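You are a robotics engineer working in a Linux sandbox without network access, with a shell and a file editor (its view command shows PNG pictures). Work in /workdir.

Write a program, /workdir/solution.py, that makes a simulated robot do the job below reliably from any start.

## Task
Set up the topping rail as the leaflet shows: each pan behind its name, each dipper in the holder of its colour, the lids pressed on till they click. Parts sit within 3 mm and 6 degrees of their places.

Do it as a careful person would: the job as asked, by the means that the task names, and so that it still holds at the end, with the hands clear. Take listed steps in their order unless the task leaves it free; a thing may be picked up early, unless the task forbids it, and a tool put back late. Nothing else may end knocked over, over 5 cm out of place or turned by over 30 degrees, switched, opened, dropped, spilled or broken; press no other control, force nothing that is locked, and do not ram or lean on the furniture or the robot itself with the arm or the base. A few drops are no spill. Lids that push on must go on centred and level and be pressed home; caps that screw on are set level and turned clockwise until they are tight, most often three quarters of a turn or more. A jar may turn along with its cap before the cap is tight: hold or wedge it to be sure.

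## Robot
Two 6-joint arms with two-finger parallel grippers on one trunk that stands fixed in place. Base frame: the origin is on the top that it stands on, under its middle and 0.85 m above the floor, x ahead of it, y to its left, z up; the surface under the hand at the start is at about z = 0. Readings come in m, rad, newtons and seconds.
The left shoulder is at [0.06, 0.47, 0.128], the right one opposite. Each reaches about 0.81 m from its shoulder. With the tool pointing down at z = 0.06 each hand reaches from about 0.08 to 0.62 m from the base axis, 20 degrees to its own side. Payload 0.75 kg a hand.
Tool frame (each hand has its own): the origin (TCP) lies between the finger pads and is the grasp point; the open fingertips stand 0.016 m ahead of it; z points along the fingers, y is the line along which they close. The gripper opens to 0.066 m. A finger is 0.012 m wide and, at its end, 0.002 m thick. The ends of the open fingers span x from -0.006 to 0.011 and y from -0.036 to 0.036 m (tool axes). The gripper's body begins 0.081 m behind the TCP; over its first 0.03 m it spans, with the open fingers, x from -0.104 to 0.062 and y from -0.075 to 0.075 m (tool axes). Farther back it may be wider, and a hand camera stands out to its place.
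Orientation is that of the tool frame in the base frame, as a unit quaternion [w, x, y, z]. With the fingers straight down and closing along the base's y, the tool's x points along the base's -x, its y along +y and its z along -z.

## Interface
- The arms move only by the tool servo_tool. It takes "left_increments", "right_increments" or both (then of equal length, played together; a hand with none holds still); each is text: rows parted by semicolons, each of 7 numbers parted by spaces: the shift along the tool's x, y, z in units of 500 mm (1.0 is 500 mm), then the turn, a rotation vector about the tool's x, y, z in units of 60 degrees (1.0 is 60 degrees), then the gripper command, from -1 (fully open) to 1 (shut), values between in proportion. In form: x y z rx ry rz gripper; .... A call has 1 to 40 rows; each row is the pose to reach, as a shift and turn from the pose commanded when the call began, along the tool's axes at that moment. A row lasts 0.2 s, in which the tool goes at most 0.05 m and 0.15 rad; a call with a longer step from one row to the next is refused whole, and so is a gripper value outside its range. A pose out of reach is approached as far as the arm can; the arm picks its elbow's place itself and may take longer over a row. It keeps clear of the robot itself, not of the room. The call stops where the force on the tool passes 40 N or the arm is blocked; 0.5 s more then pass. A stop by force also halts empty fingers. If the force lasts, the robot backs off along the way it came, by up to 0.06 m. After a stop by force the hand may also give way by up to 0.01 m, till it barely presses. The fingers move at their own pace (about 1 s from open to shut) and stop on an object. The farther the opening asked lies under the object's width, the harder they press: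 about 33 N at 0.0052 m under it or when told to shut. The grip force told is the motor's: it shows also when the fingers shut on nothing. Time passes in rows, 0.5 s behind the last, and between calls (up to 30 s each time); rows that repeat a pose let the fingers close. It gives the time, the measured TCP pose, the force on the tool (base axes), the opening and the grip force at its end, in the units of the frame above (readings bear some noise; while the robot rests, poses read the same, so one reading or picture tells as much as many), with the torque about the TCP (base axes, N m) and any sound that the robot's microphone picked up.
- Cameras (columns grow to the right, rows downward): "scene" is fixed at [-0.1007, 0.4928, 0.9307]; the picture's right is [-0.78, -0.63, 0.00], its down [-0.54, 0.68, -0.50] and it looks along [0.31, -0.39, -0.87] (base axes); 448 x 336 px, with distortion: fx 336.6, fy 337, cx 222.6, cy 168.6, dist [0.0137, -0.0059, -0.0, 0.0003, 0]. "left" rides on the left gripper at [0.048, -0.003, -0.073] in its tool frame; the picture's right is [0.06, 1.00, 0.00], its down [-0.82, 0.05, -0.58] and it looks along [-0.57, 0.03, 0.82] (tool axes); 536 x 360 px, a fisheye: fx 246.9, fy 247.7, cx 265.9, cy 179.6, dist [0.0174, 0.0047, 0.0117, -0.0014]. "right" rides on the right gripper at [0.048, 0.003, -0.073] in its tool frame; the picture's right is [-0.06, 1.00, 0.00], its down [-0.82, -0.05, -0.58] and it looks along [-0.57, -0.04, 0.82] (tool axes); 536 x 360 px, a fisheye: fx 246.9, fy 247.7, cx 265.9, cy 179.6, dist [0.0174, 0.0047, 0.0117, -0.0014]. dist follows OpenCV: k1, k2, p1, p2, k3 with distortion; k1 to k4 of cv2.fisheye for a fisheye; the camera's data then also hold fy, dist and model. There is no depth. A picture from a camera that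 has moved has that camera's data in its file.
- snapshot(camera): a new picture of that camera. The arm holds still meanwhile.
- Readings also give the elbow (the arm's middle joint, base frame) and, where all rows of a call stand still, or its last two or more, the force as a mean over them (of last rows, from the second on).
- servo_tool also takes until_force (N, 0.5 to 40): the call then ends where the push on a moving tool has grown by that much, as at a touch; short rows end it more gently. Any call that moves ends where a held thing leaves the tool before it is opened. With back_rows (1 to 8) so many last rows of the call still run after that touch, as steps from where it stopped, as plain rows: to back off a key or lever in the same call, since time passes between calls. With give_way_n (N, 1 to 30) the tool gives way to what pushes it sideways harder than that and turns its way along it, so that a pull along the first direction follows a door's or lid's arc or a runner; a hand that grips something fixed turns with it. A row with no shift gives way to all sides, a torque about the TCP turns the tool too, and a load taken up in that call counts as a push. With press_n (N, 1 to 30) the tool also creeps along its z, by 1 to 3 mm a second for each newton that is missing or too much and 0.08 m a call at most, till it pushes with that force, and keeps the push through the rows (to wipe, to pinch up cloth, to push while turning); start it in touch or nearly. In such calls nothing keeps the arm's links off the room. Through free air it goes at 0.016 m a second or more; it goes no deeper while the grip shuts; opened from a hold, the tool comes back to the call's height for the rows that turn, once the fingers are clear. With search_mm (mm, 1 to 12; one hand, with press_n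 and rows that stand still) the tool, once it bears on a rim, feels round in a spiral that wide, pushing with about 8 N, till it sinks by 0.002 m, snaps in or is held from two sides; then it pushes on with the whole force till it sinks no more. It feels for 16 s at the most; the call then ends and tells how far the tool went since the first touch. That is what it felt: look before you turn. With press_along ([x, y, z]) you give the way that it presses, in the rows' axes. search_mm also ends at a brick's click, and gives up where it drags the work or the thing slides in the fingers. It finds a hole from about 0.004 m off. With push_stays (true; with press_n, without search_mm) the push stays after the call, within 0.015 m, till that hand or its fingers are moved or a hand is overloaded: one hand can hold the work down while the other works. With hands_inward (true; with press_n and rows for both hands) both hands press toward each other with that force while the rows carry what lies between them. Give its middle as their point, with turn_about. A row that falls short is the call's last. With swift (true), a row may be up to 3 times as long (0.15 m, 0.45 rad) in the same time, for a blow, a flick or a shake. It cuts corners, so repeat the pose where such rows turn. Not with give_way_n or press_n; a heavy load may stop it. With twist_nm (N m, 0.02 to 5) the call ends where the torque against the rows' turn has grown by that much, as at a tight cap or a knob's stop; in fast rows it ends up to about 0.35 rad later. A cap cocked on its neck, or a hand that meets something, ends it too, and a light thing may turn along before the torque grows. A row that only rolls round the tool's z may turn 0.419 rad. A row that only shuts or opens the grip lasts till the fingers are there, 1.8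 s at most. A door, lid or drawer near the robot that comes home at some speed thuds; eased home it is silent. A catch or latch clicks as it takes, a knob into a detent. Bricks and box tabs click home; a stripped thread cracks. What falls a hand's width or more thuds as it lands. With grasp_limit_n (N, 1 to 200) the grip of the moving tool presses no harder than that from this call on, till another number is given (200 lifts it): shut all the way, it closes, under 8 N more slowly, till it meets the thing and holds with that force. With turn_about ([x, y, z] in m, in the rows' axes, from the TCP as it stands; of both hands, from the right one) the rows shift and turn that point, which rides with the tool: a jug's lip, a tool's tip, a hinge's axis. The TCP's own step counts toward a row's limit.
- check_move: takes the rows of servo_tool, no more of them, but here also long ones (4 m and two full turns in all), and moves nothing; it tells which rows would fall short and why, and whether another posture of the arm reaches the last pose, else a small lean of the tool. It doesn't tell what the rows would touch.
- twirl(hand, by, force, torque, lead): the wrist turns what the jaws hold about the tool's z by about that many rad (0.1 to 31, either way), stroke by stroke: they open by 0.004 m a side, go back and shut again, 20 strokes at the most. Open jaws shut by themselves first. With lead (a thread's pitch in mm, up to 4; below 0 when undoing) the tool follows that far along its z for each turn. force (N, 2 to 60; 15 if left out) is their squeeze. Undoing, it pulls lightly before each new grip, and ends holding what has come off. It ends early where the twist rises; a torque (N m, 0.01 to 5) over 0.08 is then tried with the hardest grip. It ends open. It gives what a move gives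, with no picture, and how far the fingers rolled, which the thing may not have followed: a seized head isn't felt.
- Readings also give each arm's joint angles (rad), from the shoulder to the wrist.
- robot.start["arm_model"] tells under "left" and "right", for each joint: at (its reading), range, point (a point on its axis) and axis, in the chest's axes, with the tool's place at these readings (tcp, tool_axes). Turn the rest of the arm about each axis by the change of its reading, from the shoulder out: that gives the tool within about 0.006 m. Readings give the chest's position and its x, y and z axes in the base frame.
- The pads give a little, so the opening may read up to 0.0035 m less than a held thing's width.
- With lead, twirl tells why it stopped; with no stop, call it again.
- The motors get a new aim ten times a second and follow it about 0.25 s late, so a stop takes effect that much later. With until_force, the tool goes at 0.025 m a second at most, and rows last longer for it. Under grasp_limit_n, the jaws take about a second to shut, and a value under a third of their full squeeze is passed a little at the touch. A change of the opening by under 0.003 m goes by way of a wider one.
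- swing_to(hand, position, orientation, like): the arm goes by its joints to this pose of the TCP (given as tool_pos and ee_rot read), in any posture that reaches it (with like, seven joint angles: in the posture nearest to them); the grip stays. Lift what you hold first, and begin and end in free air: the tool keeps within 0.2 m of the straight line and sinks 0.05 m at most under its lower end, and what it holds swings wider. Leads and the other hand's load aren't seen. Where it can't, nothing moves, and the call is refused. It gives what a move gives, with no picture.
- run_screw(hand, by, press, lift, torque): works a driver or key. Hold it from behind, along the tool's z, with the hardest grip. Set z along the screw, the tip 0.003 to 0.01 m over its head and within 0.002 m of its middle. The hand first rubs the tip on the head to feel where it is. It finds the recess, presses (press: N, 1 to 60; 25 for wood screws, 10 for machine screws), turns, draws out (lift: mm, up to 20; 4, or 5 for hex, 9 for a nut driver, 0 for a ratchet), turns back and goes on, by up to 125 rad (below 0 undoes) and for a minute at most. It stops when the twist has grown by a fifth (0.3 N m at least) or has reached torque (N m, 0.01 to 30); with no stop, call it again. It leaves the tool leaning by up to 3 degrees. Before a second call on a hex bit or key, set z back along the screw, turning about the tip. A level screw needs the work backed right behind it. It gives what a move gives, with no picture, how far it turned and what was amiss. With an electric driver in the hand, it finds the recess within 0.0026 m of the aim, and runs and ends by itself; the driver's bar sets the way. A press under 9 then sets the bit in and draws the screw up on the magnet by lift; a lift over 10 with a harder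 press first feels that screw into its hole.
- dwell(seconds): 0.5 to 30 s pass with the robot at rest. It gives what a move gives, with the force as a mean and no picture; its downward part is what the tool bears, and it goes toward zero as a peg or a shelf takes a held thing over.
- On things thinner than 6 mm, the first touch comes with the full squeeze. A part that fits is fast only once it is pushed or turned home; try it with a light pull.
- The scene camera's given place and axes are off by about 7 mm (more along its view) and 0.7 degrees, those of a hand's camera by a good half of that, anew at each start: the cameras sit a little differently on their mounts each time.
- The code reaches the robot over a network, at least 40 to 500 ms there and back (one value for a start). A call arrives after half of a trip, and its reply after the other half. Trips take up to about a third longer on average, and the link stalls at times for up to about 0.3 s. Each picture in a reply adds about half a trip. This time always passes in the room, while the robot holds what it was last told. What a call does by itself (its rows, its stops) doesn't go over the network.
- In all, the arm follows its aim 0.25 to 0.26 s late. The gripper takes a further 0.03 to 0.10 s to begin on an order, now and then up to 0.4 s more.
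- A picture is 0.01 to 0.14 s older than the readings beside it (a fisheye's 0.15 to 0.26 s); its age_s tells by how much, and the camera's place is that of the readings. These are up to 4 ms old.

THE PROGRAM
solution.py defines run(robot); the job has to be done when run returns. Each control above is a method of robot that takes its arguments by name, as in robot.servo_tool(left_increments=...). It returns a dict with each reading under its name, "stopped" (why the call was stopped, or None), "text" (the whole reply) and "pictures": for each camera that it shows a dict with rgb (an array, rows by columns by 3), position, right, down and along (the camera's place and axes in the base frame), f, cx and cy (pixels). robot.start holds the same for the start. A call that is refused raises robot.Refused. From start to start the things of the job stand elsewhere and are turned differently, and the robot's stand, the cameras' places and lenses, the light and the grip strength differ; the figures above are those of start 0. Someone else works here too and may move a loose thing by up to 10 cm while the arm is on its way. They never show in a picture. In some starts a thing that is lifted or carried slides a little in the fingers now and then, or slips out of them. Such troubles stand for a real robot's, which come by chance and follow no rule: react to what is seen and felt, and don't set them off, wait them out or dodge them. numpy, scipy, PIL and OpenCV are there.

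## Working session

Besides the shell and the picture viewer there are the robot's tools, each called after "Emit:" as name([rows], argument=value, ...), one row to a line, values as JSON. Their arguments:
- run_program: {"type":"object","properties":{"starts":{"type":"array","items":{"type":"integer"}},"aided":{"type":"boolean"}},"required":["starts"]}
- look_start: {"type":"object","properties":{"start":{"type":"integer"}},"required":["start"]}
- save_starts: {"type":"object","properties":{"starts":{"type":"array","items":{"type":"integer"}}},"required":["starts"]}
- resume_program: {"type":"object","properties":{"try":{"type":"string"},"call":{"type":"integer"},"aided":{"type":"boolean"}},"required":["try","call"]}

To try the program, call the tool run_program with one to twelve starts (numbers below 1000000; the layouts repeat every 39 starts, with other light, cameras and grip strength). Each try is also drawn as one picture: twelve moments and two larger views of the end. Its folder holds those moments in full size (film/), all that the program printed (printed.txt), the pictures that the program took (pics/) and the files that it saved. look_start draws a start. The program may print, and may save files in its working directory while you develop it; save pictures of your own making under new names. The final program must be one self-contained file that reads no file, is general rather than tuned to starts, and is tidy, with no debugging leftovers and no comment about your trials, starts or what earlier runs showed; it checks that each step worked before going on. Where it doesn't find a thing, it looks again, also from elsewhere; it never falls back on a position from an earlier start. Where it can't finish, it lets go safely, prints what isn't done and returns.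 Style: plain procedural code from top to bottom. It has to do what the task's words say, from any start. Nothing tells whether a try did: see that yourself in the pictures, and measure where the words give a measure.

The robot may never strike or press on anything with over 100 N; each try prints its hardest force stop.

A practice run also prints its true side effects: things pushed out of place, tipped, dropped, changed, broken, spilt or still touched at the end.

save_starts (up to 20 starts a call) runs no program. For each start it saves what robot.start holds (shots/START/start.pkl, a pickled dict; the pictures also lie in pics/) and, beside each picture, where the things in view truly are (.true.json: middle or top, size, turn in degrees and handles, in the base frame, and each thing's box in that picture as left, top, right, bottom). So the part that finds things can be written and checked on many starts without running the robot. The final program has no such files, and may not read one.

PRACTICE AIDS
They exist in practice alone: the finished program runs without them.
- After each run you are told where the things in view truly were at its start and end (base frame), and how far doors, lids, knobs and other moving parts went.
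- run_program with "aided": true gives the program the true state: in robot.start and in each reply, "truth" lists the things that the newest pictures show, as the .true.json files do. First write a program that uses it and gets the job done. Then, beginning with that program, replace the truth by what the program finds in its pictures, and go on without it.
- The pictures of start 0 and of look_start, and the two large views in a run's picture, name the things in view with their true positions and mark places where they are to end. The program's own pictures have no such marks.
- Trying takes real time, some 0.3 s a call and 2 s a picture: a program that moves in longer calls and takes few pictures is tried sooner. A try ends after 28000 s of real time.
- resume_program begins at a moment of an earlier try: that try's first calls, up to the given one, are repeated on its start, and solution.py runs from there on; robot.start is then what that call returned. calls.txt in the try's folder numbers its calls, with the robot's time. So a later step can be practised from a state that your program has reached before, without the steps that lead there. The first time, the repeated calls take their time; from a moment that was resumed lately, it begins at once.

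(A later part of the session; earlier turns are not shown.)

```bash
cd /workdir && ls && cat kin.py && cat explib.py && cat exp4.py
```

```text
P0.pkl
ba.py
ba0.pkl
cal.pkl
cal0.py
data.py
exp1.py
exp2.py
exp3.py
exp4.py
explib.py
kin.py
kincal0.py
kincal1.py
leaf.py
mont.py
partfit.py
pics
railfit.py
runs
shots
solution.py
src
start0
up.py
v
vis.py
import numpy as np
from scipy.spatial.transform import Rotation as Rot
SIGN={'left':-1.,'right':1.}
SH={'left':np.array([0.06,0.47,0.128]),'right':np.array([0.06,-0.47,0.128])}
QLO=np.array([-3.054,-1.815,0.035,-3.054,-1.8326,-3.054]);QHI=np.array([3.054,1.2217,3.1067,3.054,2.199,3.054])
def rz(a): c,s=np.cos(a),np.sin(a); return np.array([[c,-s,0],[s,c,0],[0,0,1.]])
def ry(a): c,s=np.cos(a),np.sin(a); return np.array([[c,0,s],[0,1.,0],[-s,0,c]])
def rx(a): c,s=np.cos(a),np.sin(a); return np.array([[1.,0,0],[0,c,-s],[0,s,c]])
def fk(h,q,full=False):
    s=SIGN[h];R0=rz(s*q[0]);R1=R0@ry(q[1]);e=SH[h]+R1@[0.05955,0,0.3]
    R2=R1@ry(q[2]);w=e+R2@[0,0,0.3];R3=R2@rz(s*q[3]);R4=R3@ry(q[4]);R5=R4@rz(s*q[5]);p=w+R5@[0,0,0.1998]
    if full: return p,R5,[R0,R1,R2,R3,R4,R5],[SH[h],SH[h],e,w,w,w]
    return p,R5
def ik(h,p,R):
    s=SIGN[h];w=np.array(p)-R[:,2]*0.1998-SH[h];a=np.arctan2(w[1],w[0]);r=np.hypot(w[0],w[1]);d=np.linalg.norm(w)
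    L1=np.hypot(0.05955,0.3);off=np.arctan2(0.05955,0.3)
    c=(d*d-L1*L1-0.09)/(2*L1*0.3)
    if abs(c)>1: return None
    b=np.arccos(c);q1=np.arctan2(r,w[2])-np.arctan2(0.3*np.sin(b),L1+0.3*c)-off;q2=b+off
    M=(rz(a)@ry(q1+q2)).T@R
    q4=np.arccos(np.clip(M[2,2],-1,1));q3=np.arctan2(M[1,2],M[0,2]);q5=np.arctan2(M[2,1],-M[2,0])
    q=np.array([s*a,q1,q2,s*q3,q4,s*q5])
    return q if np.all(q>QLO) and np.all(q<QHI) else None
def joints(r,h): return np.delete(np.array(r[h+'_joint angles']),2)
import numpy as np, pickle, time
from scipy.spatial.transform import Rotation as Rot
LOG=[]
def q2R(q): return Rot.from_quat([q[1],q[2],q[3],q[0]]).as_matrix()
def R2q(R):
    q=Rot.from_matrix(R).as_quat(); return [q[3],q[0],q[1],q[2]]
def down(yaw=0,pitch=0,roll=0):
    # yaw: direction the camera looks to (deg); pitch>0 leans the fingers that way
    return Rot.from_euler('z',yaw,degrees=True).as_matrix()@np.diag([-1.,1,-1])@Rot.from_euler('YX',[-pitch,roll],degrees=True).as_matrix()
class E:
    def __init__(s,robot):
        s.r=robot; s.last=robot.start; s.grip={'left':-1,'right':-1}; s.log('start',robot.start)
        s.cmd={h:s.pose(h) for h in ('left','right')}
    def log(s,tag,r):
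        LOG.append((tag,r)); s.last={**s.last,**r}
    def pose(s,h): return np.array(s.last[h+'_tool_pos']),q2R(s.last[h+'_ee_rot'])
    def go(s,h,p,R,grip=None,tag='go',hold=0,step=0.04,**kw):
        p0,R0=s.cmd[h]; p=np.array(p,float)
        if grip is not None: s.grip[h]=grip
        d=R0.T@(p-p0); rv=Rot.from_matrix(R0.T@R).as_rotvec()
        n=int(max(1,np.ceil(np.linalg.norm(d)/step),np.ceil(np.linalg.norm(rv)/0.14)))
        rows=[np.r_[d*k/n/0.5,rv*k/n/np.radians(60),s.grip[h]] for k in list(range(1,n+1))+[n]*hold]
        t=time.time()
        r=s.r.servo_tool(**{h+'_increments':';'.join(' '.join('%.5f'%v for v in row) for row in rows)},**kw)
        s.cmd[h]=(p,R); s.log(tag,r)
        pm,Rm=s.pose(h)
        print(tag,h,'n',n,'t',r['time'],'real %.1f'%(time.time()-t),'err',np.round((pm-p)*1000,1),np.round(np.degrees(Rot.from_matrix(Rm@R.T).as_rotvec()),1),'F',r[h+'_force'],'w',r[h+'_grip_width'],r['stopped'],list(r.get('pictures',{})))
        return r
    def snap(s,c,tag='snap'):
        r=s.r.snapshot(camera=c); s.log(tag,r); return r
    def save(s): pickle.dump(LOG,open('log.pkl','wb'))
def goj(e,h,p,R,grip=None,tag='go',hold=0,**kw):
    p0,R0=e.cmd[h]; q0=ik(h,p0,R0); q1=ik(h,p,R); assert q1 is not None,(p,R)
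    if grip is not None: e.grip[h]=grip
    n=1
    while True:
        P=[fk(h,q0+(q1-q0)*k/n) for k in range(n+1)]
        P=[(p0+(np.array(p)-p0)*k/n,P[k][1]) for k in range(n+1)]
        if all(np.linalg.norm(P[k+1][0]-P[k][0])<0.045 and Rot.from_matrix(P[k][1].T@P[k+1][1]).magnitude()<0.14 for k in range(n)): break
        n+=1
    P=P[1:]+[P[-1]]*hold
    while P:
        p0,R0=e.cmd[h]; C=P[:20];P=P[20:]
        rows=[np.r_[R0.T@(a-p0)/0.5,Rot.from_matrix(R0.T@B).as_rotvec()/np.radians(60),e.grip[h]] for a,B in C]
        r=e.r.servo_tool(**{h+'_increments':';'.join(' '.join('%.5f'%v for v in row) for row in rows)},**kw)
        e.cmd[h]=C[-1]; e.log(tag,r)
    pm,Rm=e.pose(h)
    if r['stopped']: print(tag,h,'n',n,'t',r['time'],'err',np.round((pm-p)*1000,1),np.round(np.degrees(Rot.from_matrix(Rm@R.T).as_rotvec()),1),'F',r[h+'_force'],'w',r[h+'_grip_width'],r['stopped'])
    return r
SURVEY={'left':[(0.27,0.10,0.35,0,-15),(0.37,0.12,0.30,20,0),(0.36,0.30,0.34,0,-15),(0.25,0.40,0.34,0,-15),(0.17,0.25,0.33,-60,-25),(0.10,0.24,0.33,-130,-20),(0.17,0.06,0.33,-160,-20),(0.33,0.09,0.30,-110,-15)],
 'right':[(0.27,-0.11,0.35,0,-15),(0.38,-0.13,0.30,-20,0),(0.47,-0.32,0.33,0,-10),(0.40,-0.56,0.33,0,-15),(0.28,-0.52,0.33,-20,-20),(0.28,-0.32,0.33,30,-20),(0.12,-0.28,0.33,130,-20),(0.14,-0.10,0.33,160,-20),(0.33,-0.13,0.30,110,-15)]}
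def campose(x,y,z,yaw,pitch):
    R=down(yaw,pitch);return np.array([x,y,z])-R@[0.048,0,-0.073],R
def run(robot):
    e=E(robot);T={}
    rng=np.random.default_rng(int(abs(robot.start['pictures']['scene']['position'][0])*1e4))
    try:
        for h,o in (('left','right'),('right','left')):
            goj(e,o,[0.28,-0.33*SIGN[o],0.33],down(0))
            for s in SURVEY[h]:
                goj(e,h,*campose(*s),hold=2);r=e.snap(h,'scan')
                for t in r['truth']+robot.start['truth']: T[(t['name'],tuple(t['centre']))]=t
            parts=[t for t in T.values() if any(k in t['name'] for k in ('pan','ice','bar','dipper')) and t['centre'][0]<0.47 and t['centre'][0]>0.1 and t['centre'][1]*SIGN[h]<0.03]
            rng.shuffle(parts)
            for t in sorted(parts[:5],key=lambda t:t['centre'][0]):
                for k in range(30):
                    R=down(t['yaw']+90*rng.integers(4),rng.uniform(-10,15));p=np.array(t['centre'])-R@[0.02,0,0.09]
                    p[2]=max(p[2],0.15 if h=='right' else 0.125);q=ik(h,p,R)
                    if q is not None and q[2]>0.5 and abs(q[5])<2.9 and np.hypot(*(p+R@[-.1,0,-.1])[:2])>0.12 and (p+R@[-.1,0,-.1])[0]<0.5:
                        goj(e,h,np.r_[e.cmd[h][0][:2],max(0.2,e.cmd[h][0][2]-0.05)],e.cmd[h][1]) if ik(h,np.r_[e.cmd[h][0][:2],max(0.2,e.cmd[h][0][2]-0.05)],e.cmd[h][1]) is not None else 0
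                        goj(e,h,p,R,hold=2);e.snap(h,'close');break
            goj(e,h,[0.28,-0.2*SIGN[h],0.28],down(0))
    finally:
        e.save()
```

```bash
cd /workdir && cat src/a_base.py src/c_shapes.py src/d_see.py && cat ba.py && cat data.py
```

```text
import cv2
import numpy as np
from scipy.spatial.transform import Rotation

HANDS = ("left", "right")
SIDE = {"left": 1.0, "right": -1.0}
UP = np.array([0.0, 0.0, 1.0])


# ---------------------------------------------------------------- poses (4 x 4 matrices)

def pose(place=(0.0, 0.0, 0.0), turn=None):
    T = np.eye(4)
    T[:3, 3] = place
    if turn is not None:
        T[:3, :3] = turn
    return T


def spin(axis, angle):
    """Rotation matrix about axis 0, 1 or 2."""
    c, s = np.cos(angle), np.sin(angle)
    i, j = (axis + 1) % 3, (axis + 2) % 3
    R = np.eye(3)
    R[i, i], R[i, j], R[j, i], R[j, j] = c, -s, s, c
    return R


def flat(x, y, z, yaw=0.0):
    return pose((x, y, z), spin(2, yaw))


def inverse(T):
    return pose(-T[:3, :3].T @ T[:3, 3], T[:3, :3].T)


def carry(T, points):
    return np.asarray(points) @ T[:3, :3].T + T[:3, 3]


def nudged(T, step):
    """T shifted by step[:3] and turned about its own origin by step[3:], in the outer axes."""
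    return pose(T[:3, 3] + step[:3], Rotation.from_rotvec(step[3:]).as_matrix() @ T[:3, :3])


def gap(A, B):
    """The step that takes B to A."""
    return np.r_[A[:3, 3] - B[:3, 3], Rotation.from_matrix(A[:3, :3] @ B[:3, :3].T).as_rotvec()]


def raised(T, height):
    return pose(T[:3, 3] + height * UP, T[:3, :3])


def yaw_of(T):
    return np.arctan2(T[1, 0] - T[0, 1], T[0, 0] + T[1, 1])


def tilt_of(T):
    return np.arccos(np.clip(T[2, 2], -1, 1))


def unit(v):
    return v / (np.linalg.norm(v, axis=-1, keepdims=True) + 1e-12)


def pointing(yaw, lean=0.0, bank=0.0):
    """Tool axes: fingers down, the camera facing along yaw, the fingers leaning that way by lean."""
    return spin(2, yaw) @ np.diag([-1.0, 1.0, -1.0]) @ spin(1, -lean) @ spin(0, bank)


# ---------------------------------------------------------------- shapes
# A shape's edges are rows of: point, direction, the normals of the two faces that meet there
# (zero on see-through things), the edge's rounding, and 1 where it shows only as an outline.

def edge_rows(points, along, first=(0, 0, 0), second=(0, 0, 0), rounding=0.0, outline_only=0):
    n = len(points)
    vectors = [np.broadcast_to(np.asarray(v, float), (n, 3)) for v in (points, along, first, second)]
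    return np.c_[np.hstack(vectors), np.full(n, rounding), np.full(n, outline_only)]


def line(a, b, step=0.004, **faces):
    a, b = np.array(a, float), np.array(b, float)
    n = max(2, int(round(np.linalg.norm(b - a) / step)))
    return edge_rows(a + (b - a) * (np.arange(n)[:, None] + 0.5) / n, unit(b - a), **faces)


def circle(x, y, z, radius, cap=0, wall=0, outline_only=0, n=24):
    """cap and wall give the signs of the flat face's and the round face's normals."""
    angle = (np.arange(n) + 0.5) * 2 * np.pi / n
    out = np.c_[np.cos(angle), np.sin(angle), np.zeros(n)]
    return edge_rows([x, y, z] + radius * out, np.cross(UP, out), cap * UP, wall * out, 0.0, outline_only)


def rounded_frame(a, b, radius, z, step=0.004):
    rows = []
    for k in range(4):
        R = spin(2, k * np.pi / 2)
        u, v = (a, b) if k % 2 == 0 else (b, a)
        rows.append(line(R @ [u, radius - v, z], R @ [u, v - radius, z], step))
        rows.append(circle(*(R @ [u - radius, v - radius, z]), radius, n=12)[3 * k:3 * k + 3])
    return np.vstack(rows)


def box_edges(low, high, rounding=0.0, step=0.004, outline_only=0):
    ends, rows = (np.array(low) + rounding, np.array(high) - rounding), []
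    for k in range(3):
        i, j = (k + 1) % 3, (k + 2) % 3
        for u in (0, 1):
            for v in (0, 1):
                a, b = ends[0].copy(), ends[1].copy()
                a[i] = b[i] = ends[u][i]
                a[j] = b[j] = ends[v][j]
                rows.append(line(a, b, step, first=np.eye(3)[i] * (2 * u - 1), second=np.eye(3)[j] * (2 * v - 1),
                                 rounding=rounding, outline_only=outline_only))
    return np.vstack(rows)


# ---------------------------------------------------------------- pictures

def to_pixels(view, camera, points):
    X = (points - camera[:3, 3]) @ camera[:3, :3]
    r = np.hypot(X[..., 0], X[..., 1]) + 1e-12
    angle = np.arctan2(r, X[..., 2])
    scale = angle * np.polyval(view["bend"], np.minimum(angle, 1.3) ** 2) / r
    return view["middle"] + view["focal"] * X[..., :2] * scale[..., None]


def look_up(image, pixels):
    shape = pixels.shape[:-1]
    found = cv2.remap(image, pixels.reshape(shape[0], -1, 2).astype(np.float32), None, cv2.INTER_LINEAR)
    return found.reshape(shape + image.shape[2:])


def slopes_of(rgb):
    soft = cv2.GaussianBlur(16 * np.sqrt(rgb.astype(np.float32) + 8), (0, 0), 0.7)
    return cv2.Sobel(soft, cv2.CV_32F, 1, 0, scale=0.125), cv2.Sobel(soft, cv2.CV_32F, 0, 1, scale=0.125)


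def shadowed(eye, points, solids):
    """Which points lie behind one of the boxes (pose, low corner, high corner), seen from eye."""
    hit = np.zeros(len(points), bool)
    for T, low, high in solids:
        start = (eye - T[:3, 3]) @ T[:3, :3]
        way = (points - eye) @ T[:3, :3] + 1e-12
        a, b = (np.array(low) + 4e-4 - start) / way, (np.array(high) - 4e-4 - start) / way
        enter, leave = np.minimum(a, b).max(1), np.maximum(a, b).min(1)
        hit |= (enter < leave) & (enter < 1) & (leave > 0)
    return hit


def solids_of(shape, T):
    return [(T, low, high) for low, high in shape["opaque"]]


def visible_edges(view, camera, shape, T, others=()):
    """The edge points that the view shows: places, pixels, pixel normals, pixels per metre, rows."""
    rows, eye = shape["edges"], camera[:3, 3]
    points = carry(T, rows[:, :3])
    along, first, second = (rows[:, k:k + 3] @ T[:3, :3].T for k in (3, 6, 9))
    sight = unit(eye - points)
    front1, front2 = (first * sight).sum(1) >= 0, (second * sight).sum(1) >= 0
    outline = front1 != front2
    side = unit(np.cross(along, sight))
    side *= np.sign((side * (first + second)).sum(1))[:, None]
    points = points + rows[:, 12:13] * np.where(outline[:, None], side, unit(first + second))
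    keep = (outline | front1 & (rows[:, 13] == 0)) & (np.abs((along * sight).sum(1)) < 0.96)
    pixels = to_pixels(view, camera, points)
    keep &= look_up(view["clear"], pixels[:, None])[:, 0] > 0.99
    keep &= ~shadowed(eye, points, solids_of(shape, T) + list(others))
    points, pixels, along = points[keep], pixels[keep], along[keep]
    motion = (to_pixels(view, camera, points[:, None] + 1e-5 * np.eye(3)) - pixels[:, None]) / 1e-5
    tangent = unit(np.einsum("ni,nij->nj", along, motion))
    normal = np.c_[tangent[:, 1], -tangent[:, 0]]
    return points, pixels, normal, np.einsum("nij,nj->ni", motion, normal), np.flatnonzero(keep)


def edge_peaks(view, pixels, normal, reach):
    """Offsets (pixels along the normal) and strengths of the strongest edges near each point."""
    steps, count = np.arange(-reach, reach + 1), np.arange(len(pixels))[:, None]
    tangent = np.c_[-normal[:, 1], normal[:, 0]]
    grid = (pixels[:, None, None] + steps[None, :, None, None] * normal[:, None, None]
            + np.arange(-2, 3)[None, None, :, None] * tangent[:, None, None])
    slope = sum(look_up(view["slopes"][k], grid).mean(2) * normal[:, k, None, None] for k in (0, 1))
    slope = np.sqrt((slope ** 2).mean(2)) * (look_up(view["clear"], grid[:, :, 2]) > 0.5)
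    inner = slope[:, 1:-1]
    peaks = np.where((inner > slope[:, :-2]) & (inner >= slope[:, 2:]), inner, 0)
    best = np.argsort(-peaks, 1)[:, :5]
    before, at, after = slope[count, best], slope[count, best + 1], slope[count, best + 2]
    shift = np.clip(0.5 * (before - after) / np.minimum(before - 2 * at + after, -1e-6), -0.5, 0.5)
    return steps[best + 1] + shift, np.maximum(peaks[count, best] - view["grain"], 0)


def matched(offsets, strengths, expected, spread):
    """The offset that each point is drawn to, and its weight (0 to 1)."""
    share = strengths / (strengths + 2) * np.exp(-0.5 * ((offsets - expected[:, None]) / spread) ** 2)
    total = share.sum(1) + 1e-9
    return (share * offsets).sum(1) / total, np.minimum(1, 1.3 * total / (total + 0.3))
# offline bundle adjustment: shapes' sizes, kinematic structure
import pickle,sys
for f in ('a_base','c_shapes','d_see'): exec(open(f'src/{f}.py').read())
import kin,data
from vis import nominal,finger_mask
from mont import mont
np.set_printoptions(precision=2,suppress=True,linewidth=200)
def rail_shape(g):
    L,Li,yb,ybi,yf,yfi,H,zl,yl,ry,ro,ri,rz,nw,zf,lip=[g[k] for k in 'L Li yb ybi yf yfi H zl yl ry ro ri rz nw zf lip'.split()];nx=.045;s5=.006;E=[]
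    ln=lambda a,b,n:line(a,b,np.linalg.norm(np.subtract(a,b))/n)
    for y in (yb,yf): E.append(ln([-L,y,H],[L,y,H],44))
    for y in (ybi,yfi):
        for a,b in ((-Li,-nx-nw),(-nx+nw,nx-nw),(nx+nw,Li)): E.append(ln([a,y,H],[b,y,H],12))
        E.append(ln([-Li,y,zf],[Li,y,zf],20))
    for s in (-1,1):
        E+=[ln([s*L,yf,H],[s*L,yb,H],20),ln([s*Li,yfi,H],[s*Li,ybi,H],16),ln([s*L,yl,zl],[s*L,yf,zl],8),ln([s*L,yl,0],[s*L,yb,0],14),ln([s*Li,yfi,zf],[s*Li,ybi,zf],10),ln([s*L,yb,0],[s*L,yb,H],8),ln([s*L,yf,zl],[s*L,yf,H],8)]
        for a,b in ((ybi,yb-lip),(yfi,yf+lip)): E+=[ln([s*nx+k*nw,a,H],[s*nx+k*nw,b,H],2) for k in (-1,1)]+[ln([s*nx-nw,b,H],[s*nx+nw,b,H],3)]
    E+=[ln([-L,yl,zl],[L,yl,zl],30),ln([-L,yl,0],[L,yl,0],20),ln([-L,yb,0],[L,yb,0],20)]
    for x in (-.09,0,.09): E+=[circle(x,ry,rz,ro,1,1,1),circle(x,ry,rz,ri,1,-1,1),circle(x,ry,zl,ro,-1,1,1),circle(x,ry,zl,ri,-1,-1,1)]
    return dict(edges=np.vstack(E),opaque=[([-L,yf,0],[L,yfi,H]),([-L,ybi,0],[L,yb,H]),([-L,yf,0],[-Li,yb,H]),([Li,yf,0],[L,yb,H]),([-L,yl,0],[L,yf,zl])])
def fixed(fn,g0):
    return fn
def rf(a,b,r,z,a0=.04,b0=.05):
    E=rounded_frame(a0,b0,.01,z);p=E[:,:2];s=np.sign(p);d=np.abs(p);c=np.array([a0-.01,b0-.01]);E[:,:2]=s*(np.minimum(d,c)/c*[a-r,b-r]+np.maximum(d-c,0)/.01*r);return E
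def bx(lo,hi,rho,lo0,hi0,step=.004,oo=0):
    E=box_edges(lo0,hi0,0,step,oo);E[:,:3]=(E[:,:3]-lo0)/np.subtract(hi0,lo0)*(np.subtract(hi,lo)-2*rho)+lo+rho;E[:,12]=rho;return E
def pan_shape(g): return dict(edges=np.vstack([rf(g['a'],g['b'],g['r'],g['z']),rf(g['ac'],g['bc'],g['rc'],g['zc'])]),opaque=[])
def lid_shape(g):
    lo,hi=[-g['ha'],-g['hb'],g['hz0']],[g['ha'],g['hb'],g['hz']]
    return dict(edges=np.vstack([rf(g['a'],g['b'],g['r'],g['z']),rf(g['ao'],g['bo'],g['ro'],g['zo']),rf(g['ai'],g['bi'],g['ri'],g['zi']),bx(lo,hi,g['rho'],[-.006,-.02,.008],[.006,.02,.028],.003)]),opaque=[(np.add(lo,.001),np.add(hi,-.001))])
def dip_shape(g):
    lo,hi=[-g['ha'],g['h0'],g['z0']],[g['ha'],g['h1'],g['z1']]
    return dict(edges=np.vstack([circle(0,0,g['zc'],g['r'],1,1),circle(0,0,0,g['rb'],-1,1,1),bx(lo,hi,g['rho'],[-.007,.014,.07],[.007,.023,.115],.003,1)]+[line([s*g['sa'],g['sy'],.035],[s*g['sa'],g['sy'],.068]) for s in (-1,1)]),opaque=[(np.add(lo,.001),np.add(hi,-.001)),([-.013,-.013,0],[.013,.013,.027])])
def ice_shape(g):
    lo,hi=[-g['a'],-g['b'],0],[g['a'],g['b'],g['z']];return dict(edges=bx(lo,hi,g['rho'],[-.054,-.027,0],[.054,.027,.022],.004,1),opaque=[(np.add(lo,.002),np.add(hi,-.002))])
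def bar_shape(g):
    lo,hi=[-g['a'],-g['b'],0],[g['a'],g['b'],g['z']];return dict(edges=bx(lo,hi,g['rho'],[-.007,-.057,0],[.007,.057,.014],.003),opaque=[(np.add(lo,.0005),np.add(hi,-.0005))])
def tray_shape(g):
    lo,hi=[-g['a'],-g['b'],0],[g['a'],g['b'],g['z']];E=bx(lo,hi,g['rho'],[-.135,-.155,0],[.135,.155,.009],.006,1);d=np.abs(box_edges([-.135,-.155,0],[.135,.155,.009],0,.006)[:,:2]);return dict(edges=E[(d[:,0]<.12)|(d[:,1]<.14)],opaque=[(np.add(lo,.003),np.add(hi,-.003))])
FN=dict(rail=rail_shape,pan=pan_shape,lid=lid_shape,dip=dip_shape,ice=ice_shape,bar=bar_shape,tray=tray_shape)
GEO=dict(rail=dict(L=.1405,Li=.129,yb=.088,ybi=.0757,yf=-.0334,yfi=-.0213,H=.085,zl=.022,yl=-.088,ry=-.0603,ro=.024,ri=.021,rz=.034,nw=.0075,zf=.006,lip=.0033),
 pan=dict(a=.044,b=.054,r=.0135,z=.052,ac=.032,bc=.042,rc=.005,zc=.03),lid=dict(a=.044,b=.054,r=.0135,z=.009,ao=.034,bo=.044,ro=.005,zo=.004,ai=.031,bi=.041,ri=.003,zi=.004,ha=.0065,hb=.0195,hz=.028,hz0=.009,rho=.0015),
 dip=dict(zc=.03,r=.019,rb=.0186,ha=.0075,h0=.014,h1=.023,z0=.072,z1=.115,sa=.006,sy=.018,rho=.0015),ice=dict(a=.054,b=.027,z=.022,rho=.003),bar=dict(a=.007,b=.057,z=.014,rho=.0003),tray=dict(a=.135,b=.155,z=.009,rho=.001))
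def kind(n): return None if 'leaflet' in n or 'pitcher' in n else 'lid' if 'lid' in n else 'pan' if 'pan' in n else 'tray' if 'tray' in n else 'rail' if 'rail' in n else 'dip' if 'dip' in n else 'ice' if 'ice pack' in n else 'bar' if 'bar' in n else None
def true_pose(t):
    k=kind(t['name']);T=flat(t['centre'][0],t['centre'][1],t['foot_top_z'][0],np.radians(t['yaw']));return T@pose({'ice':(-.003,0,0),'dip':(0,-.002,0)}.get(k,(0,0,0)))
def mount(h):
    a=np.radians(35.1);return pose([.0479,-SIDE[h]*.003,-.073],spin(2,-SIDE[h]*.0605)@np.array([[0,1,0],[-np.cos(a),0,-np.sin(a)],[-np.sin(a),0,np.cos(a)]]).T)
def mkview(v):
    p=v['pic'];Rn,cn=nominal(p);T=pose(cn,Rn)@inverse(mount(v['cam']));k=p['dist']
    o=dict(hand=v['cam'],rgb=p['rgb'],bend=np.r_[k[::-1],1],middle=np.array([p['cx'],p['cy']]),focal=np.array([p['f'],p['fy']]),clear=(1-finger_mask(p)).astype(np.float32),q=kin.ik(v['cam'],T[:3,3],T[:3,:3]),nom=pose(cn,Rn),tag=v['tag'],qr=v['q'])
    o['dir']=np.sign(v['q']-kin.joints(v['prev'],v['cam']));return o
def hot(o):
    s=slopes_of(o['rgb']);return {**o,'slopes':s,'grain':0.5*np.median(np.sqrt((s[0]**2).mean(2))[o['clear']>0])}
def load(runs):
    V=[];T={}
    for r in runs:
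        for v in data.views(r):
            for t in v['truth'] or []:
                if kind(t['name']): T[(t['name'],tuple(np.round(np.array(t['centre'])*20+.123)))]=t
            if v['tag'] in('cal','scan','close','pan','pan2','ice','lid','dip','bar'): V.append(mkview(v))
    O=[]
    for t in T.values():
        if all(np.linalg.norm(true_pose(t)[:3,3]-o['T0'][:3,3])>.005 for o in O): O.append(dict(kind=kind(t['name']),name=t['name'],T=true_pose(t),T0=true_pose(t)))
    return [v for v in V if v['q'] is not None],O
def meas(v,cam,O,SH,sig):
    out=[]
    for k,o in enumerate(O):
        if np.linalg.norm(o['T'][:2,3]-cam[:2,3])>.45: continue
        oth=[s for p in O if p is not o and p['kind'] in(('rail','ice','dip') if o['kind']!='tray' else ('rail','ice')) and np.linalg.norm(p['T'][:2,3]-o['T'][:2,3])<.32 for s in solids_of(SH[p['kind']],p['T'])]
        X,uv,n,g,i=visible_edges(v,cam,SH[o['kind']],o['T'],oth)
        if len(X)>10: out.append((k,X,uv,n,g,i)+(edge_peaks(v,uv,n,int(2.5*sig+2)) if sig else ()))
    return out
def fitcam(v,O,SH,sigs,coarse=False):
    cam=v['cam']
    if coarse:
        M=meas(v,cam,O,SH,0);X=np.vstack([m[1] for m in M])[::4];n=np.vstack([m[3] for m in M])[::4];B=[cv2.GaussianBlur(s,(0,0),2)*2 for s in v['slopes']];best=(-1,)
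        for r in np.radians([-4,-2,0,2,4]):
            C=[cam@pose(turn=Rotation.from_rotvec([a,b,r]).as_matrix()) for a in np.radians(np.arange(-7,7.1,.7)) for b in np.radians(np.arange(-7,7.1,.7))]
            uv=np.array([to_pixels(v,c,X) for c in C]);s=look_up(B[0],uv)*n[:,:1]+look_up(B[1],uv)*n[:,1:];s=np.sqrt((s*s).mean(2));s=(s/(s+3)*look_up(v['clear'],uv)).mean(1)
            if s.max()>best[0]: best=(s.max(),C[s.argmax()])
        cam=best[1]
    for sig in sigs:
        M=meas(v,cam,O,SH,sig);X,g,D,S=[np.vstack([m[j] for m in M]) for j in (1,4,6,7)];J=-np.c_[g,np.cross(X-cam[:3,3],g)];x=np.zeros(6)
        for _ in range(6):
            d,w=matched(D,S,J@x,sig);A=J.T@(J*w[:,None]);x=np.linalg.solve(A/sig**2+np.diag([1/.005**2]*3+[1/.02**2]*3),J.T@(w*d)/sig**2)
        cam=nudged(cam,x)
    return cam,A,w.mean()
if __name__=='__main__':
    SH={k:FN[k](GEO[k]) for k in FN};D={}
    for name,runs in [(s,[f'007_start{s}']) for s in (40,41,42,46,58,60,67,74)]+[(0,['005_start0','006_start0']),(7,['005_start7']),(13,['005_start13'])]:
        V,O=load(runs)
        for v in V: v['cam']=v['nom'];v['cam'],v['A'],v['score']=fitcam(hot(v),O,SH,(4,3,2,1.5,1),True)
        print(name,len(O),np.array([v['score'] for v in V]).round(2)[:30]);D[name]=(V,O)
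    pickle.dump(D,open('ba0.pkl','wb'))
import pickle,numpy as np
from kin import *
from explib import q2R
def views(run):
    L=pickle.load(open(f'runs/{run}/log.pkl','rb'));last=None;out=[];prev={}
    for tag,r in L:
        if 'time' in r:
            prev=last;last=r
        for c,p in r.get('pictures',{}).items():
            v=dict(tag=tag,cam=c,pic=p,truth=r.get('truth'),last=last,prev=prev)
            if c!='scene':
                v['p']=np.array(last[c+'_tool_pos']);v['R']=q2R(last[c+'_ee_rot']);v['q']=joints(last,c);v['w']=last[c+'_grip_width']
            out.append(v)
    return out
```

```bash
cd /workdir && cat vis.py kincal1.py mont.py; ls runs runs/007_start40 runs/007_start40/pics v | head -120; cat shots/0/*scene*.true.json | head -c 3000; ls shots/0
```

```text
import numpy as np, cv2
def proj(pic,Rc,c,P):
    """Rc columns right,down,along"""
    X=(P-c)@Rc
    if pic['model']=='fisheye':
        r=np.hypot(X[...,0],X[...,1])+1e-12;t=np.arctan2(r,X[...,2]);k=pic['dist'];t2=np.minimum(t,1.3)**2
        s=t*(1+t2*(k[0]+t2*(k[1]+t2*(k[2]+t2*k[3]))))/r
    else:
        z=np.maximum(X[...,2],1e-3);r2=np.minimum((X[...,0]**2+X[...,1]**2)/z**2,2);k=pic['dist'];s=(1+r2*(k[0]+r2*k[1]))/z
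    return np.stack([pic['cx']+pic['f']*s*X[...,0],pic['cy']+pic['fy']*s*X[...,1]],-1)
def rays(pic,uv):
    uv=np.asarray(uv,float);x=(uv[...,0]-pic['cx'])/pic['f'];y=(uv[...,1]-pic['cy'])/pic['fy'];r=np.hypot(x,y)+1e-12;k=pic['dist'];t=r.copy()
    if pic['model']=='fisheye':
        for _ in range(12): t2=np.minimum(t,1.3)**2;t=r/(1+t2*(k[0]+t2*(k[1]+t2*(k[2]+t2*k[3]))))
    else: t=np.arctan(r/(1+r*r*k[0]))
    return np.stack([np.sin(t)*x/r,np.sin(t)*y/r,np.cos(t)],-1)
def nominal(pic):
    R=np.stack([pic['right'],pic['down'],pic['along']],1);U,_,V=np.linalg.svd(R);return U@V,np.array(pic['position'])
from scipy.spatial.transform import Rotation as Rot
def prep(pic):
    g=cv2.GaussianBlur(np.sqrt(pic['rgb'].astype(np.float32)+8)*16,(0,0),0.7)
    return cv2.Sobel(g,cv2.CV_32F,1,0,scale=1/8),cv2.Sobel(g,cv2.CV_32F,0,1,scale=1/8)
def sample(img,uv):
    s=uv.shape[:-1];m=uv.reshape(s[0],-1,2).astype(np.float32)
    return cv2.remap(img,m,None,cv2.INTER_LINEAR).reshape(s+img.shape[2:])
def hidden(c,P,boxes):
    d=P-c;d=np.where(np.abs(d)<1e-9,1e-9,d);h=np.zeros(len(P),bool)
    for lo,hi in boxes:
        a=(np.array(lo)+3e-4-c)/d;b=(np.array(hi)-3e-4-c)/d
        t0=np.minimum(a,b).max(1);t1=np.maximum(a,b).min(1);h|=(t0<t1)&(t0<1)&(t1>0)
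    return h
def peaks(G,uv,n,R,K=4):
    t=np.c_[-n[:,1],n[:,0]];d=np.arange(-R,R+1)
    pts=uv[:,None,None]+d[None,:,None,None]*n[:,None,None]+np.array([-2,-1,0,1,2])[None,None,:,None]*t[:,None,None]
    g=(sample(G[0],pts)*n[:,None,None,None,0]+sample(G[1],pts)*n[:,None,None,None,1]).mean(2)
    g=np.sqrt((g*g).mean(2));m=g[:,1:-1];pk=np.where((m>g[:,:-2])&(m>=g[:,2:]),m,0)
    i=np.argsort(-pk,1)[:,:K];r=np.arange(len(uv))[:,None]
    off=0.5*(g[r,i]-g[r,i+2])/np.minimum(g[r,i]-2*g[r,i+1]+g[r,i+2],-1e-6)
    return d[i+1]+np.clip(off,-.5,.5),pk[r,i]
def finger_mask(pic):
    m=np.zeros(pic['rgb'].shape[:2],np.uint8);yy,xx=np.mgrid[:360,:536]
    m[np.hypot(xx-268,yy-180)>272]=1
    cv2.fillPoly(m,[np.int32([[0,165],[60,165],[200,118],[212,160],[165,360],[0,360]]),np.int32([[536,165],[476,165],[340,118],[328,160],[375,360],[536,360]])],1)
    return m
import pickle,numpy as np
from kin import *
from scipy.optimize import least_squares
np.set_printoptions(precision=2,suppress=True,linewidth=200)
C=[o for o in pickle.load(open('cal.pkl','rb')) if o['score']>.55]
def mount(h):
    s=SIGN[h];R=rz(s*0.0605)@np.array([[0,1,0],[-np.cos(np.radians(35.1)),0,-np.sin(np.radians(35.1))],[-np.sin(np.radians(35.1)),0,np.cos(np.radians(35.1))]]).T
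    return R,np.array([0.0479,s*0.003,-0.073])
def torques(h,q):
    p,R,Rs,os=fk(h,q,True);ax=[Rs[0][:,2],Rs[1][:,1],Rs[2][:,1],Rs[3][:,2],Rs[4][:,1],Rs[5][:,2]]
    masses=[(1,.8,os[1]+Rs[1]@[.02,0,.2]),(2,.32,os[2]+Rs[2]@[0,0,.1]),(3,.41,os[3]+Rs[3]@[0,0,-.05]),(4,.12,os[4]+Rs[4]@[0,0,.045]),(5,.6,os[5]+Rs[5]@[-.008,0,.1])]
    return np.array([sum(ax[j]@np.cross(c-os[j],[0,0,-9.81*m]) for k,m,c in masses if k>=j) for j in range(6)])*[1,1,1,SIGN[h],1,SIGN[h]]
for o in C:
    Rm,cm=mount(o['cam']);R=o['nom'][0]@Rm.T;o['qq']=ik(o['cam'],o['nom'][1]-R@cm,R);o['tau']=torques(o['cam'],o['qq']);o['dir']=np.sign(o['q']-o['qprev'])
def pred(o,P):
    h=o['cam'];q=o['qq']+P['off']+P['comp']*o['tau']+P['back']*o['dir']+P['bg']*np.tanh(o['tau']/.02)+P['gain']*(o['qq']-[.9,.2,1.3,0,1.6,.9])+P['s1']*np.sin(o['qq'])+P['c1']*np.cos(o['qq']);p,R=fk(h,q);Rm,cm=mount(h)
    Rc=R@Rot.from_rotvec(P['mr']).as_matrix()@Rm;c=p+R@(cm+P['mt'])
    B=Rot.from_rotvec(P['br']).as_matrix();return B@Rc,B@(c-o['pr'])+o['pr']+P['bt']
PR=dict(off=[.05]*6,mr=[.01]*3,mt=[.004]*3,bt=[.001,.001,1e-6],br=[1e-6,1e-6,.006],comp=[1e-6,.02,.02,.1,.1,.1],back=[.01]*6,bg=[1e-6]+[.01]*5,gain=[.03]*6,s1=[.02]*6,c1=[.02]*6)
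def fit(O,keys,verbose=True):
    sz=[len(PR[k]) for k in keys];pr=np.concatenate([PR[k] for k in keys])
    def un(x):
        P={k:np.zeros(len(v)) for k,v in PR.items()};P.update(zip(keys,np.split(x*pr,np.cumsum(sz)[:-1])));return P
    def err(P): return np.array([np.r_[c-o['c'],Rot.from_matrix(Rc@o['Rc'].T).as_rotvec()] for o in O for Rc,c in [pred(o,P)]])
    W=[np.linalg.cholesky(np.linalg.inv(np.linalg.inv(o['A'])*2+np.diag([.0003**2]*3+[.001**2]*3))).T for o in O]
    s=least_squares(lambda x:np.r_[np.concatenate([w@e for w,e in zip(W,err(un(x)))]),x],np.zeros(len(pr)),loss='soft_l1',f_scale=2)
    P=un(s.x);E=err(P);E2=np.array([e[:3]+np.cross(e[3:],o['Rc'][:,2]*.087) for e,o in zip(E,O)])
    print(' ',keys[5:],'chi %.2f'%np.sqrt(np.mean(s.fun**2)),'tcp mm',E2.std(0)*1e3,'deg',np.degrees(E[:,3:].std(0)))
    if verbose: print('   ',' '.join(k+str(P[k]*(1e3 if k in('mt','bt') else 57.3)) for k in keys))
    return P,E
if __name__=='__main__':
  for run in ('005_start0','005_start7','005_start13'):
    for h in ('left','right'):
        O=[o for o in C if o['run']==run and o['cam']==h];print(run,h,len(O),'dq',np.degrees(np.std([o['q']-o['qq'] for o in O],0)))
        b=['off','mr','mt','bt','br']
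        fit(O,b);fit(O,b+['comp'],0);fit(O,b+['comp','back'],0);fit(O,b+['comp','bg'],0);fit(O,b+['comp','gain'],0)
import sys,cv2,numpy as np
def mont(ims,cols):
    h=max(i.shape[0] for i in ims); w=max(i.shape[1] for i in ims)
    rows=(len(ims)+cols-1)//cols
    o=np.zeros((rows*h,cols*w,3),np.uint8)
    for k,i in enumerate(ims):
        o[k//cols*h:k//cols*h+i.shape[0],k%cols*w:k%cols*w+i.shape[1]]=i
    return o
if __name__=='__main__':
    out=sys.argv[1]; cols=int(sys.argv[2]); s=float(sys.argv[3])
    ims=[]
    for f in sys.argv[4:]:
        i=cv2.imread(f); i=cv2.resize(i,None,fx=s,fy=s,interpolation=cv2.INTER_CUBIC if s>1 else cv2.INTER_AREA)
        cv2.putText(i,f[-28:],(3,12),0,0.4,(0,255,255),1); ims.append(i)
    cv2.imwrite(out,mont(ims,cols))
runs:
002_start1
004_start0
005_start0
005_start13
005_start7
006_start0
007_start40
007_start41
007_start42
007_start46
007_start58
007_start60
007_start67
007_start74

runs/007_start40:
calls.txt
film
film.png
log.pkl
pics
printed.txt
solution.py

runs/007_start40/pics:
000_left.json
000_left.png
000_right.json
000_right.png
000_scene.json
000_scene.png
003_left.json
003_left.png
006_left.json
006_left.png
008_left.json
008_left.png
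011_left.json
011_left.png
013_left.json
013_left.png
016_left.json
016_left.png
018_left.json
018_left.png
021_left.json
021_left.png
025_left.json
025_left.png
029_left.json
029_left.png
033_left.json
033_left.png
037_left.json
037_left.png
041_left.json
041_left.png
046_right.json
046_right.png
048_right.json
048_right.png
051_right.json
051_right.png
053_right.json
053_right.png
056_right.json
056_right.png
058_right.json
058_right.png
061_right.json
061_right.png
063_right.json
063_right.png
066_right.json
066_right.png
070_right.json
070_right.png
073_right.json
073_right.png
079_right.json
079_right.png
082_right.json
082_right.png
088_right.json
088_right.png

v:
a.png
b.png
c.png
pics
start.pklcat: 'shots/0/*scene*.true.json': No such file or directory
```

View /workdir/start0/pics/000_scene.png

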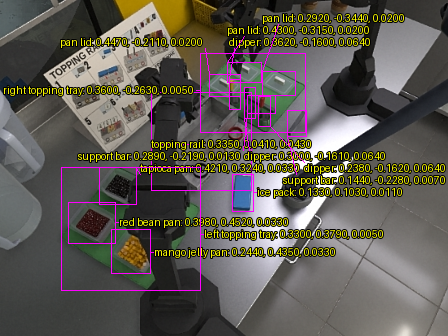

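```bash
cd /workdir && python3 mont.py v/a.png 4 0.9 $(ls runs/007_start40/pics/*_left.png runs/007_start40/pics/*_right.png | sort | sed -n '3,10p;16,23p'); ls shots/0/pics; cat shots/0/pics/000_scene.true.json | head -c 2500
```

```text
000_left.json
000_left.png
000_left.true.json
000_right.json
000_right.png
000_right.true.json
000_scene.json
000_scene.png
000_scene.true.json
{"time_s": 0.0, "things": [{"name": "topping rail", "centre": [0.335, 0.041, 0.043], "size": [0.281, 0.176, 0.085], "yaw": -90.0, "tilt": 0, "foot_top_z": [0.0, 0.085], "box": [151, 92, 251, 190]}, {"name": "tapioca pan", "centre": [0.421, 0.324, 0.033], "size": [0.088, 0.108, 0.053], "yaw": -78.0, "tilt": 0, "foot_top_z": [0.006, 0.059], "box": [99, 167, 136, 204]}, {"name": "dipper", "centre": [0.3, -0.161, 0.064], "size": [0.038, 0.042, 0.115], "yaw": -89.0, "tilt": 0, "foot_top_z": [0.006, 0.121], "box": [244, 87, 255, 118]}, {"name": "mango jelly pan", "centre": [0.244, 0.435, 0.033], "size": [0.088, 0.108, 0.053], "yaw": -82.0, "tilt": 0, "foot_top_z": [0.006, 0.059], "box": [111, 229, 150, 273]}, {"name": "dipper", "centre": [0.362, -0.16, 0.064], "size": [0.038, 0.042, 0.115], "yaw": -89.0, "tilt": 0, "foot_top_z": [0.006, 0.121], "box": [229, 79, 240, 109]}, {"name": "red bean pan", "centre": [0.398, 0.452, 0.033], "size": [0.088, 0.108, 0.053], "yaw": -79.0, "tilt": 0, "foot_top_z": [0.006, 0.059], "box": [68, 202, 115, 243]}, {"name": "dipper", "centre": [0.238, -0.162, 0.064], "size": [0.038, 0.042, 0.115], "yaw": -89.0, "tilt": 0, "foot_top_z": [0.006, 0.121], "box": [258, 96, 270, 126]}, {"name": "ice pack", "centre": [0.133, 0.103, 0.011], "size": [0.114, 0.054, 0.022], "yaw": -58.0, "tilt": 0, "foot_top_z": [0.0, 0.022], "box": [232, 174, 253, 211]}, {"name": "support bar", "centre":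 [0.289, -0.219, 0.013], "size": [0.014, 0.114, 0.014], "yaw": -89.0, "tilt": 0, "foot_top_z": [0.006, 0.02], "box": [247, 95, 275, 113]}, {"name": "ice pack", "centre": [0.481, 0.029, 0.011], "size": [0.114, 0.054, 0.022], "yaw": -82.0, "tilt": 0, "foot_top_z": [0.0, 0.022]}, {"name": "support bar", "centre": [0.144, -0.228, 0.007], "size": [0.014, 0.114, 0.014], "yaw": -176.0, "tilt": 0, "foot_top_z": [0.0, 0.014], "box": [287, 110, 306, 136]}, {"name": "pan lid", "centre": [0.447, -0.211, 0.02], "size": [0.088, 0.108, 0.028], "yaw": -89.0, "tilt": 0, "foot_top_z": [0.006, 0.034], "box": [209, 74, 240, 96]}, {"name": "pan lid", "centre": [0.43, -0.315, 0.02], "size": [0.088, 0.108, 0.028], "yaw": 90.0, "tilt": 0, "foot_top_z": [0.006, 0.034], "box": [227, 62, 261, 82]}, {"name": "pan lid", "centre": [0.292, -0.344, 0.02], "size": [0.088, 0.108, 0.028], "yaw": -89.0, "tilt": 0, "foot_top_z": [0.006, 0.034], "box": [262, 71, 295, 95]}, {"name": "right topping tray", "centre": [0.36, -0.263, 0.005], "size": [0.27, 0.31, 0.009], "yaw": -89.0, "tilt": 0, "foot_top_
```

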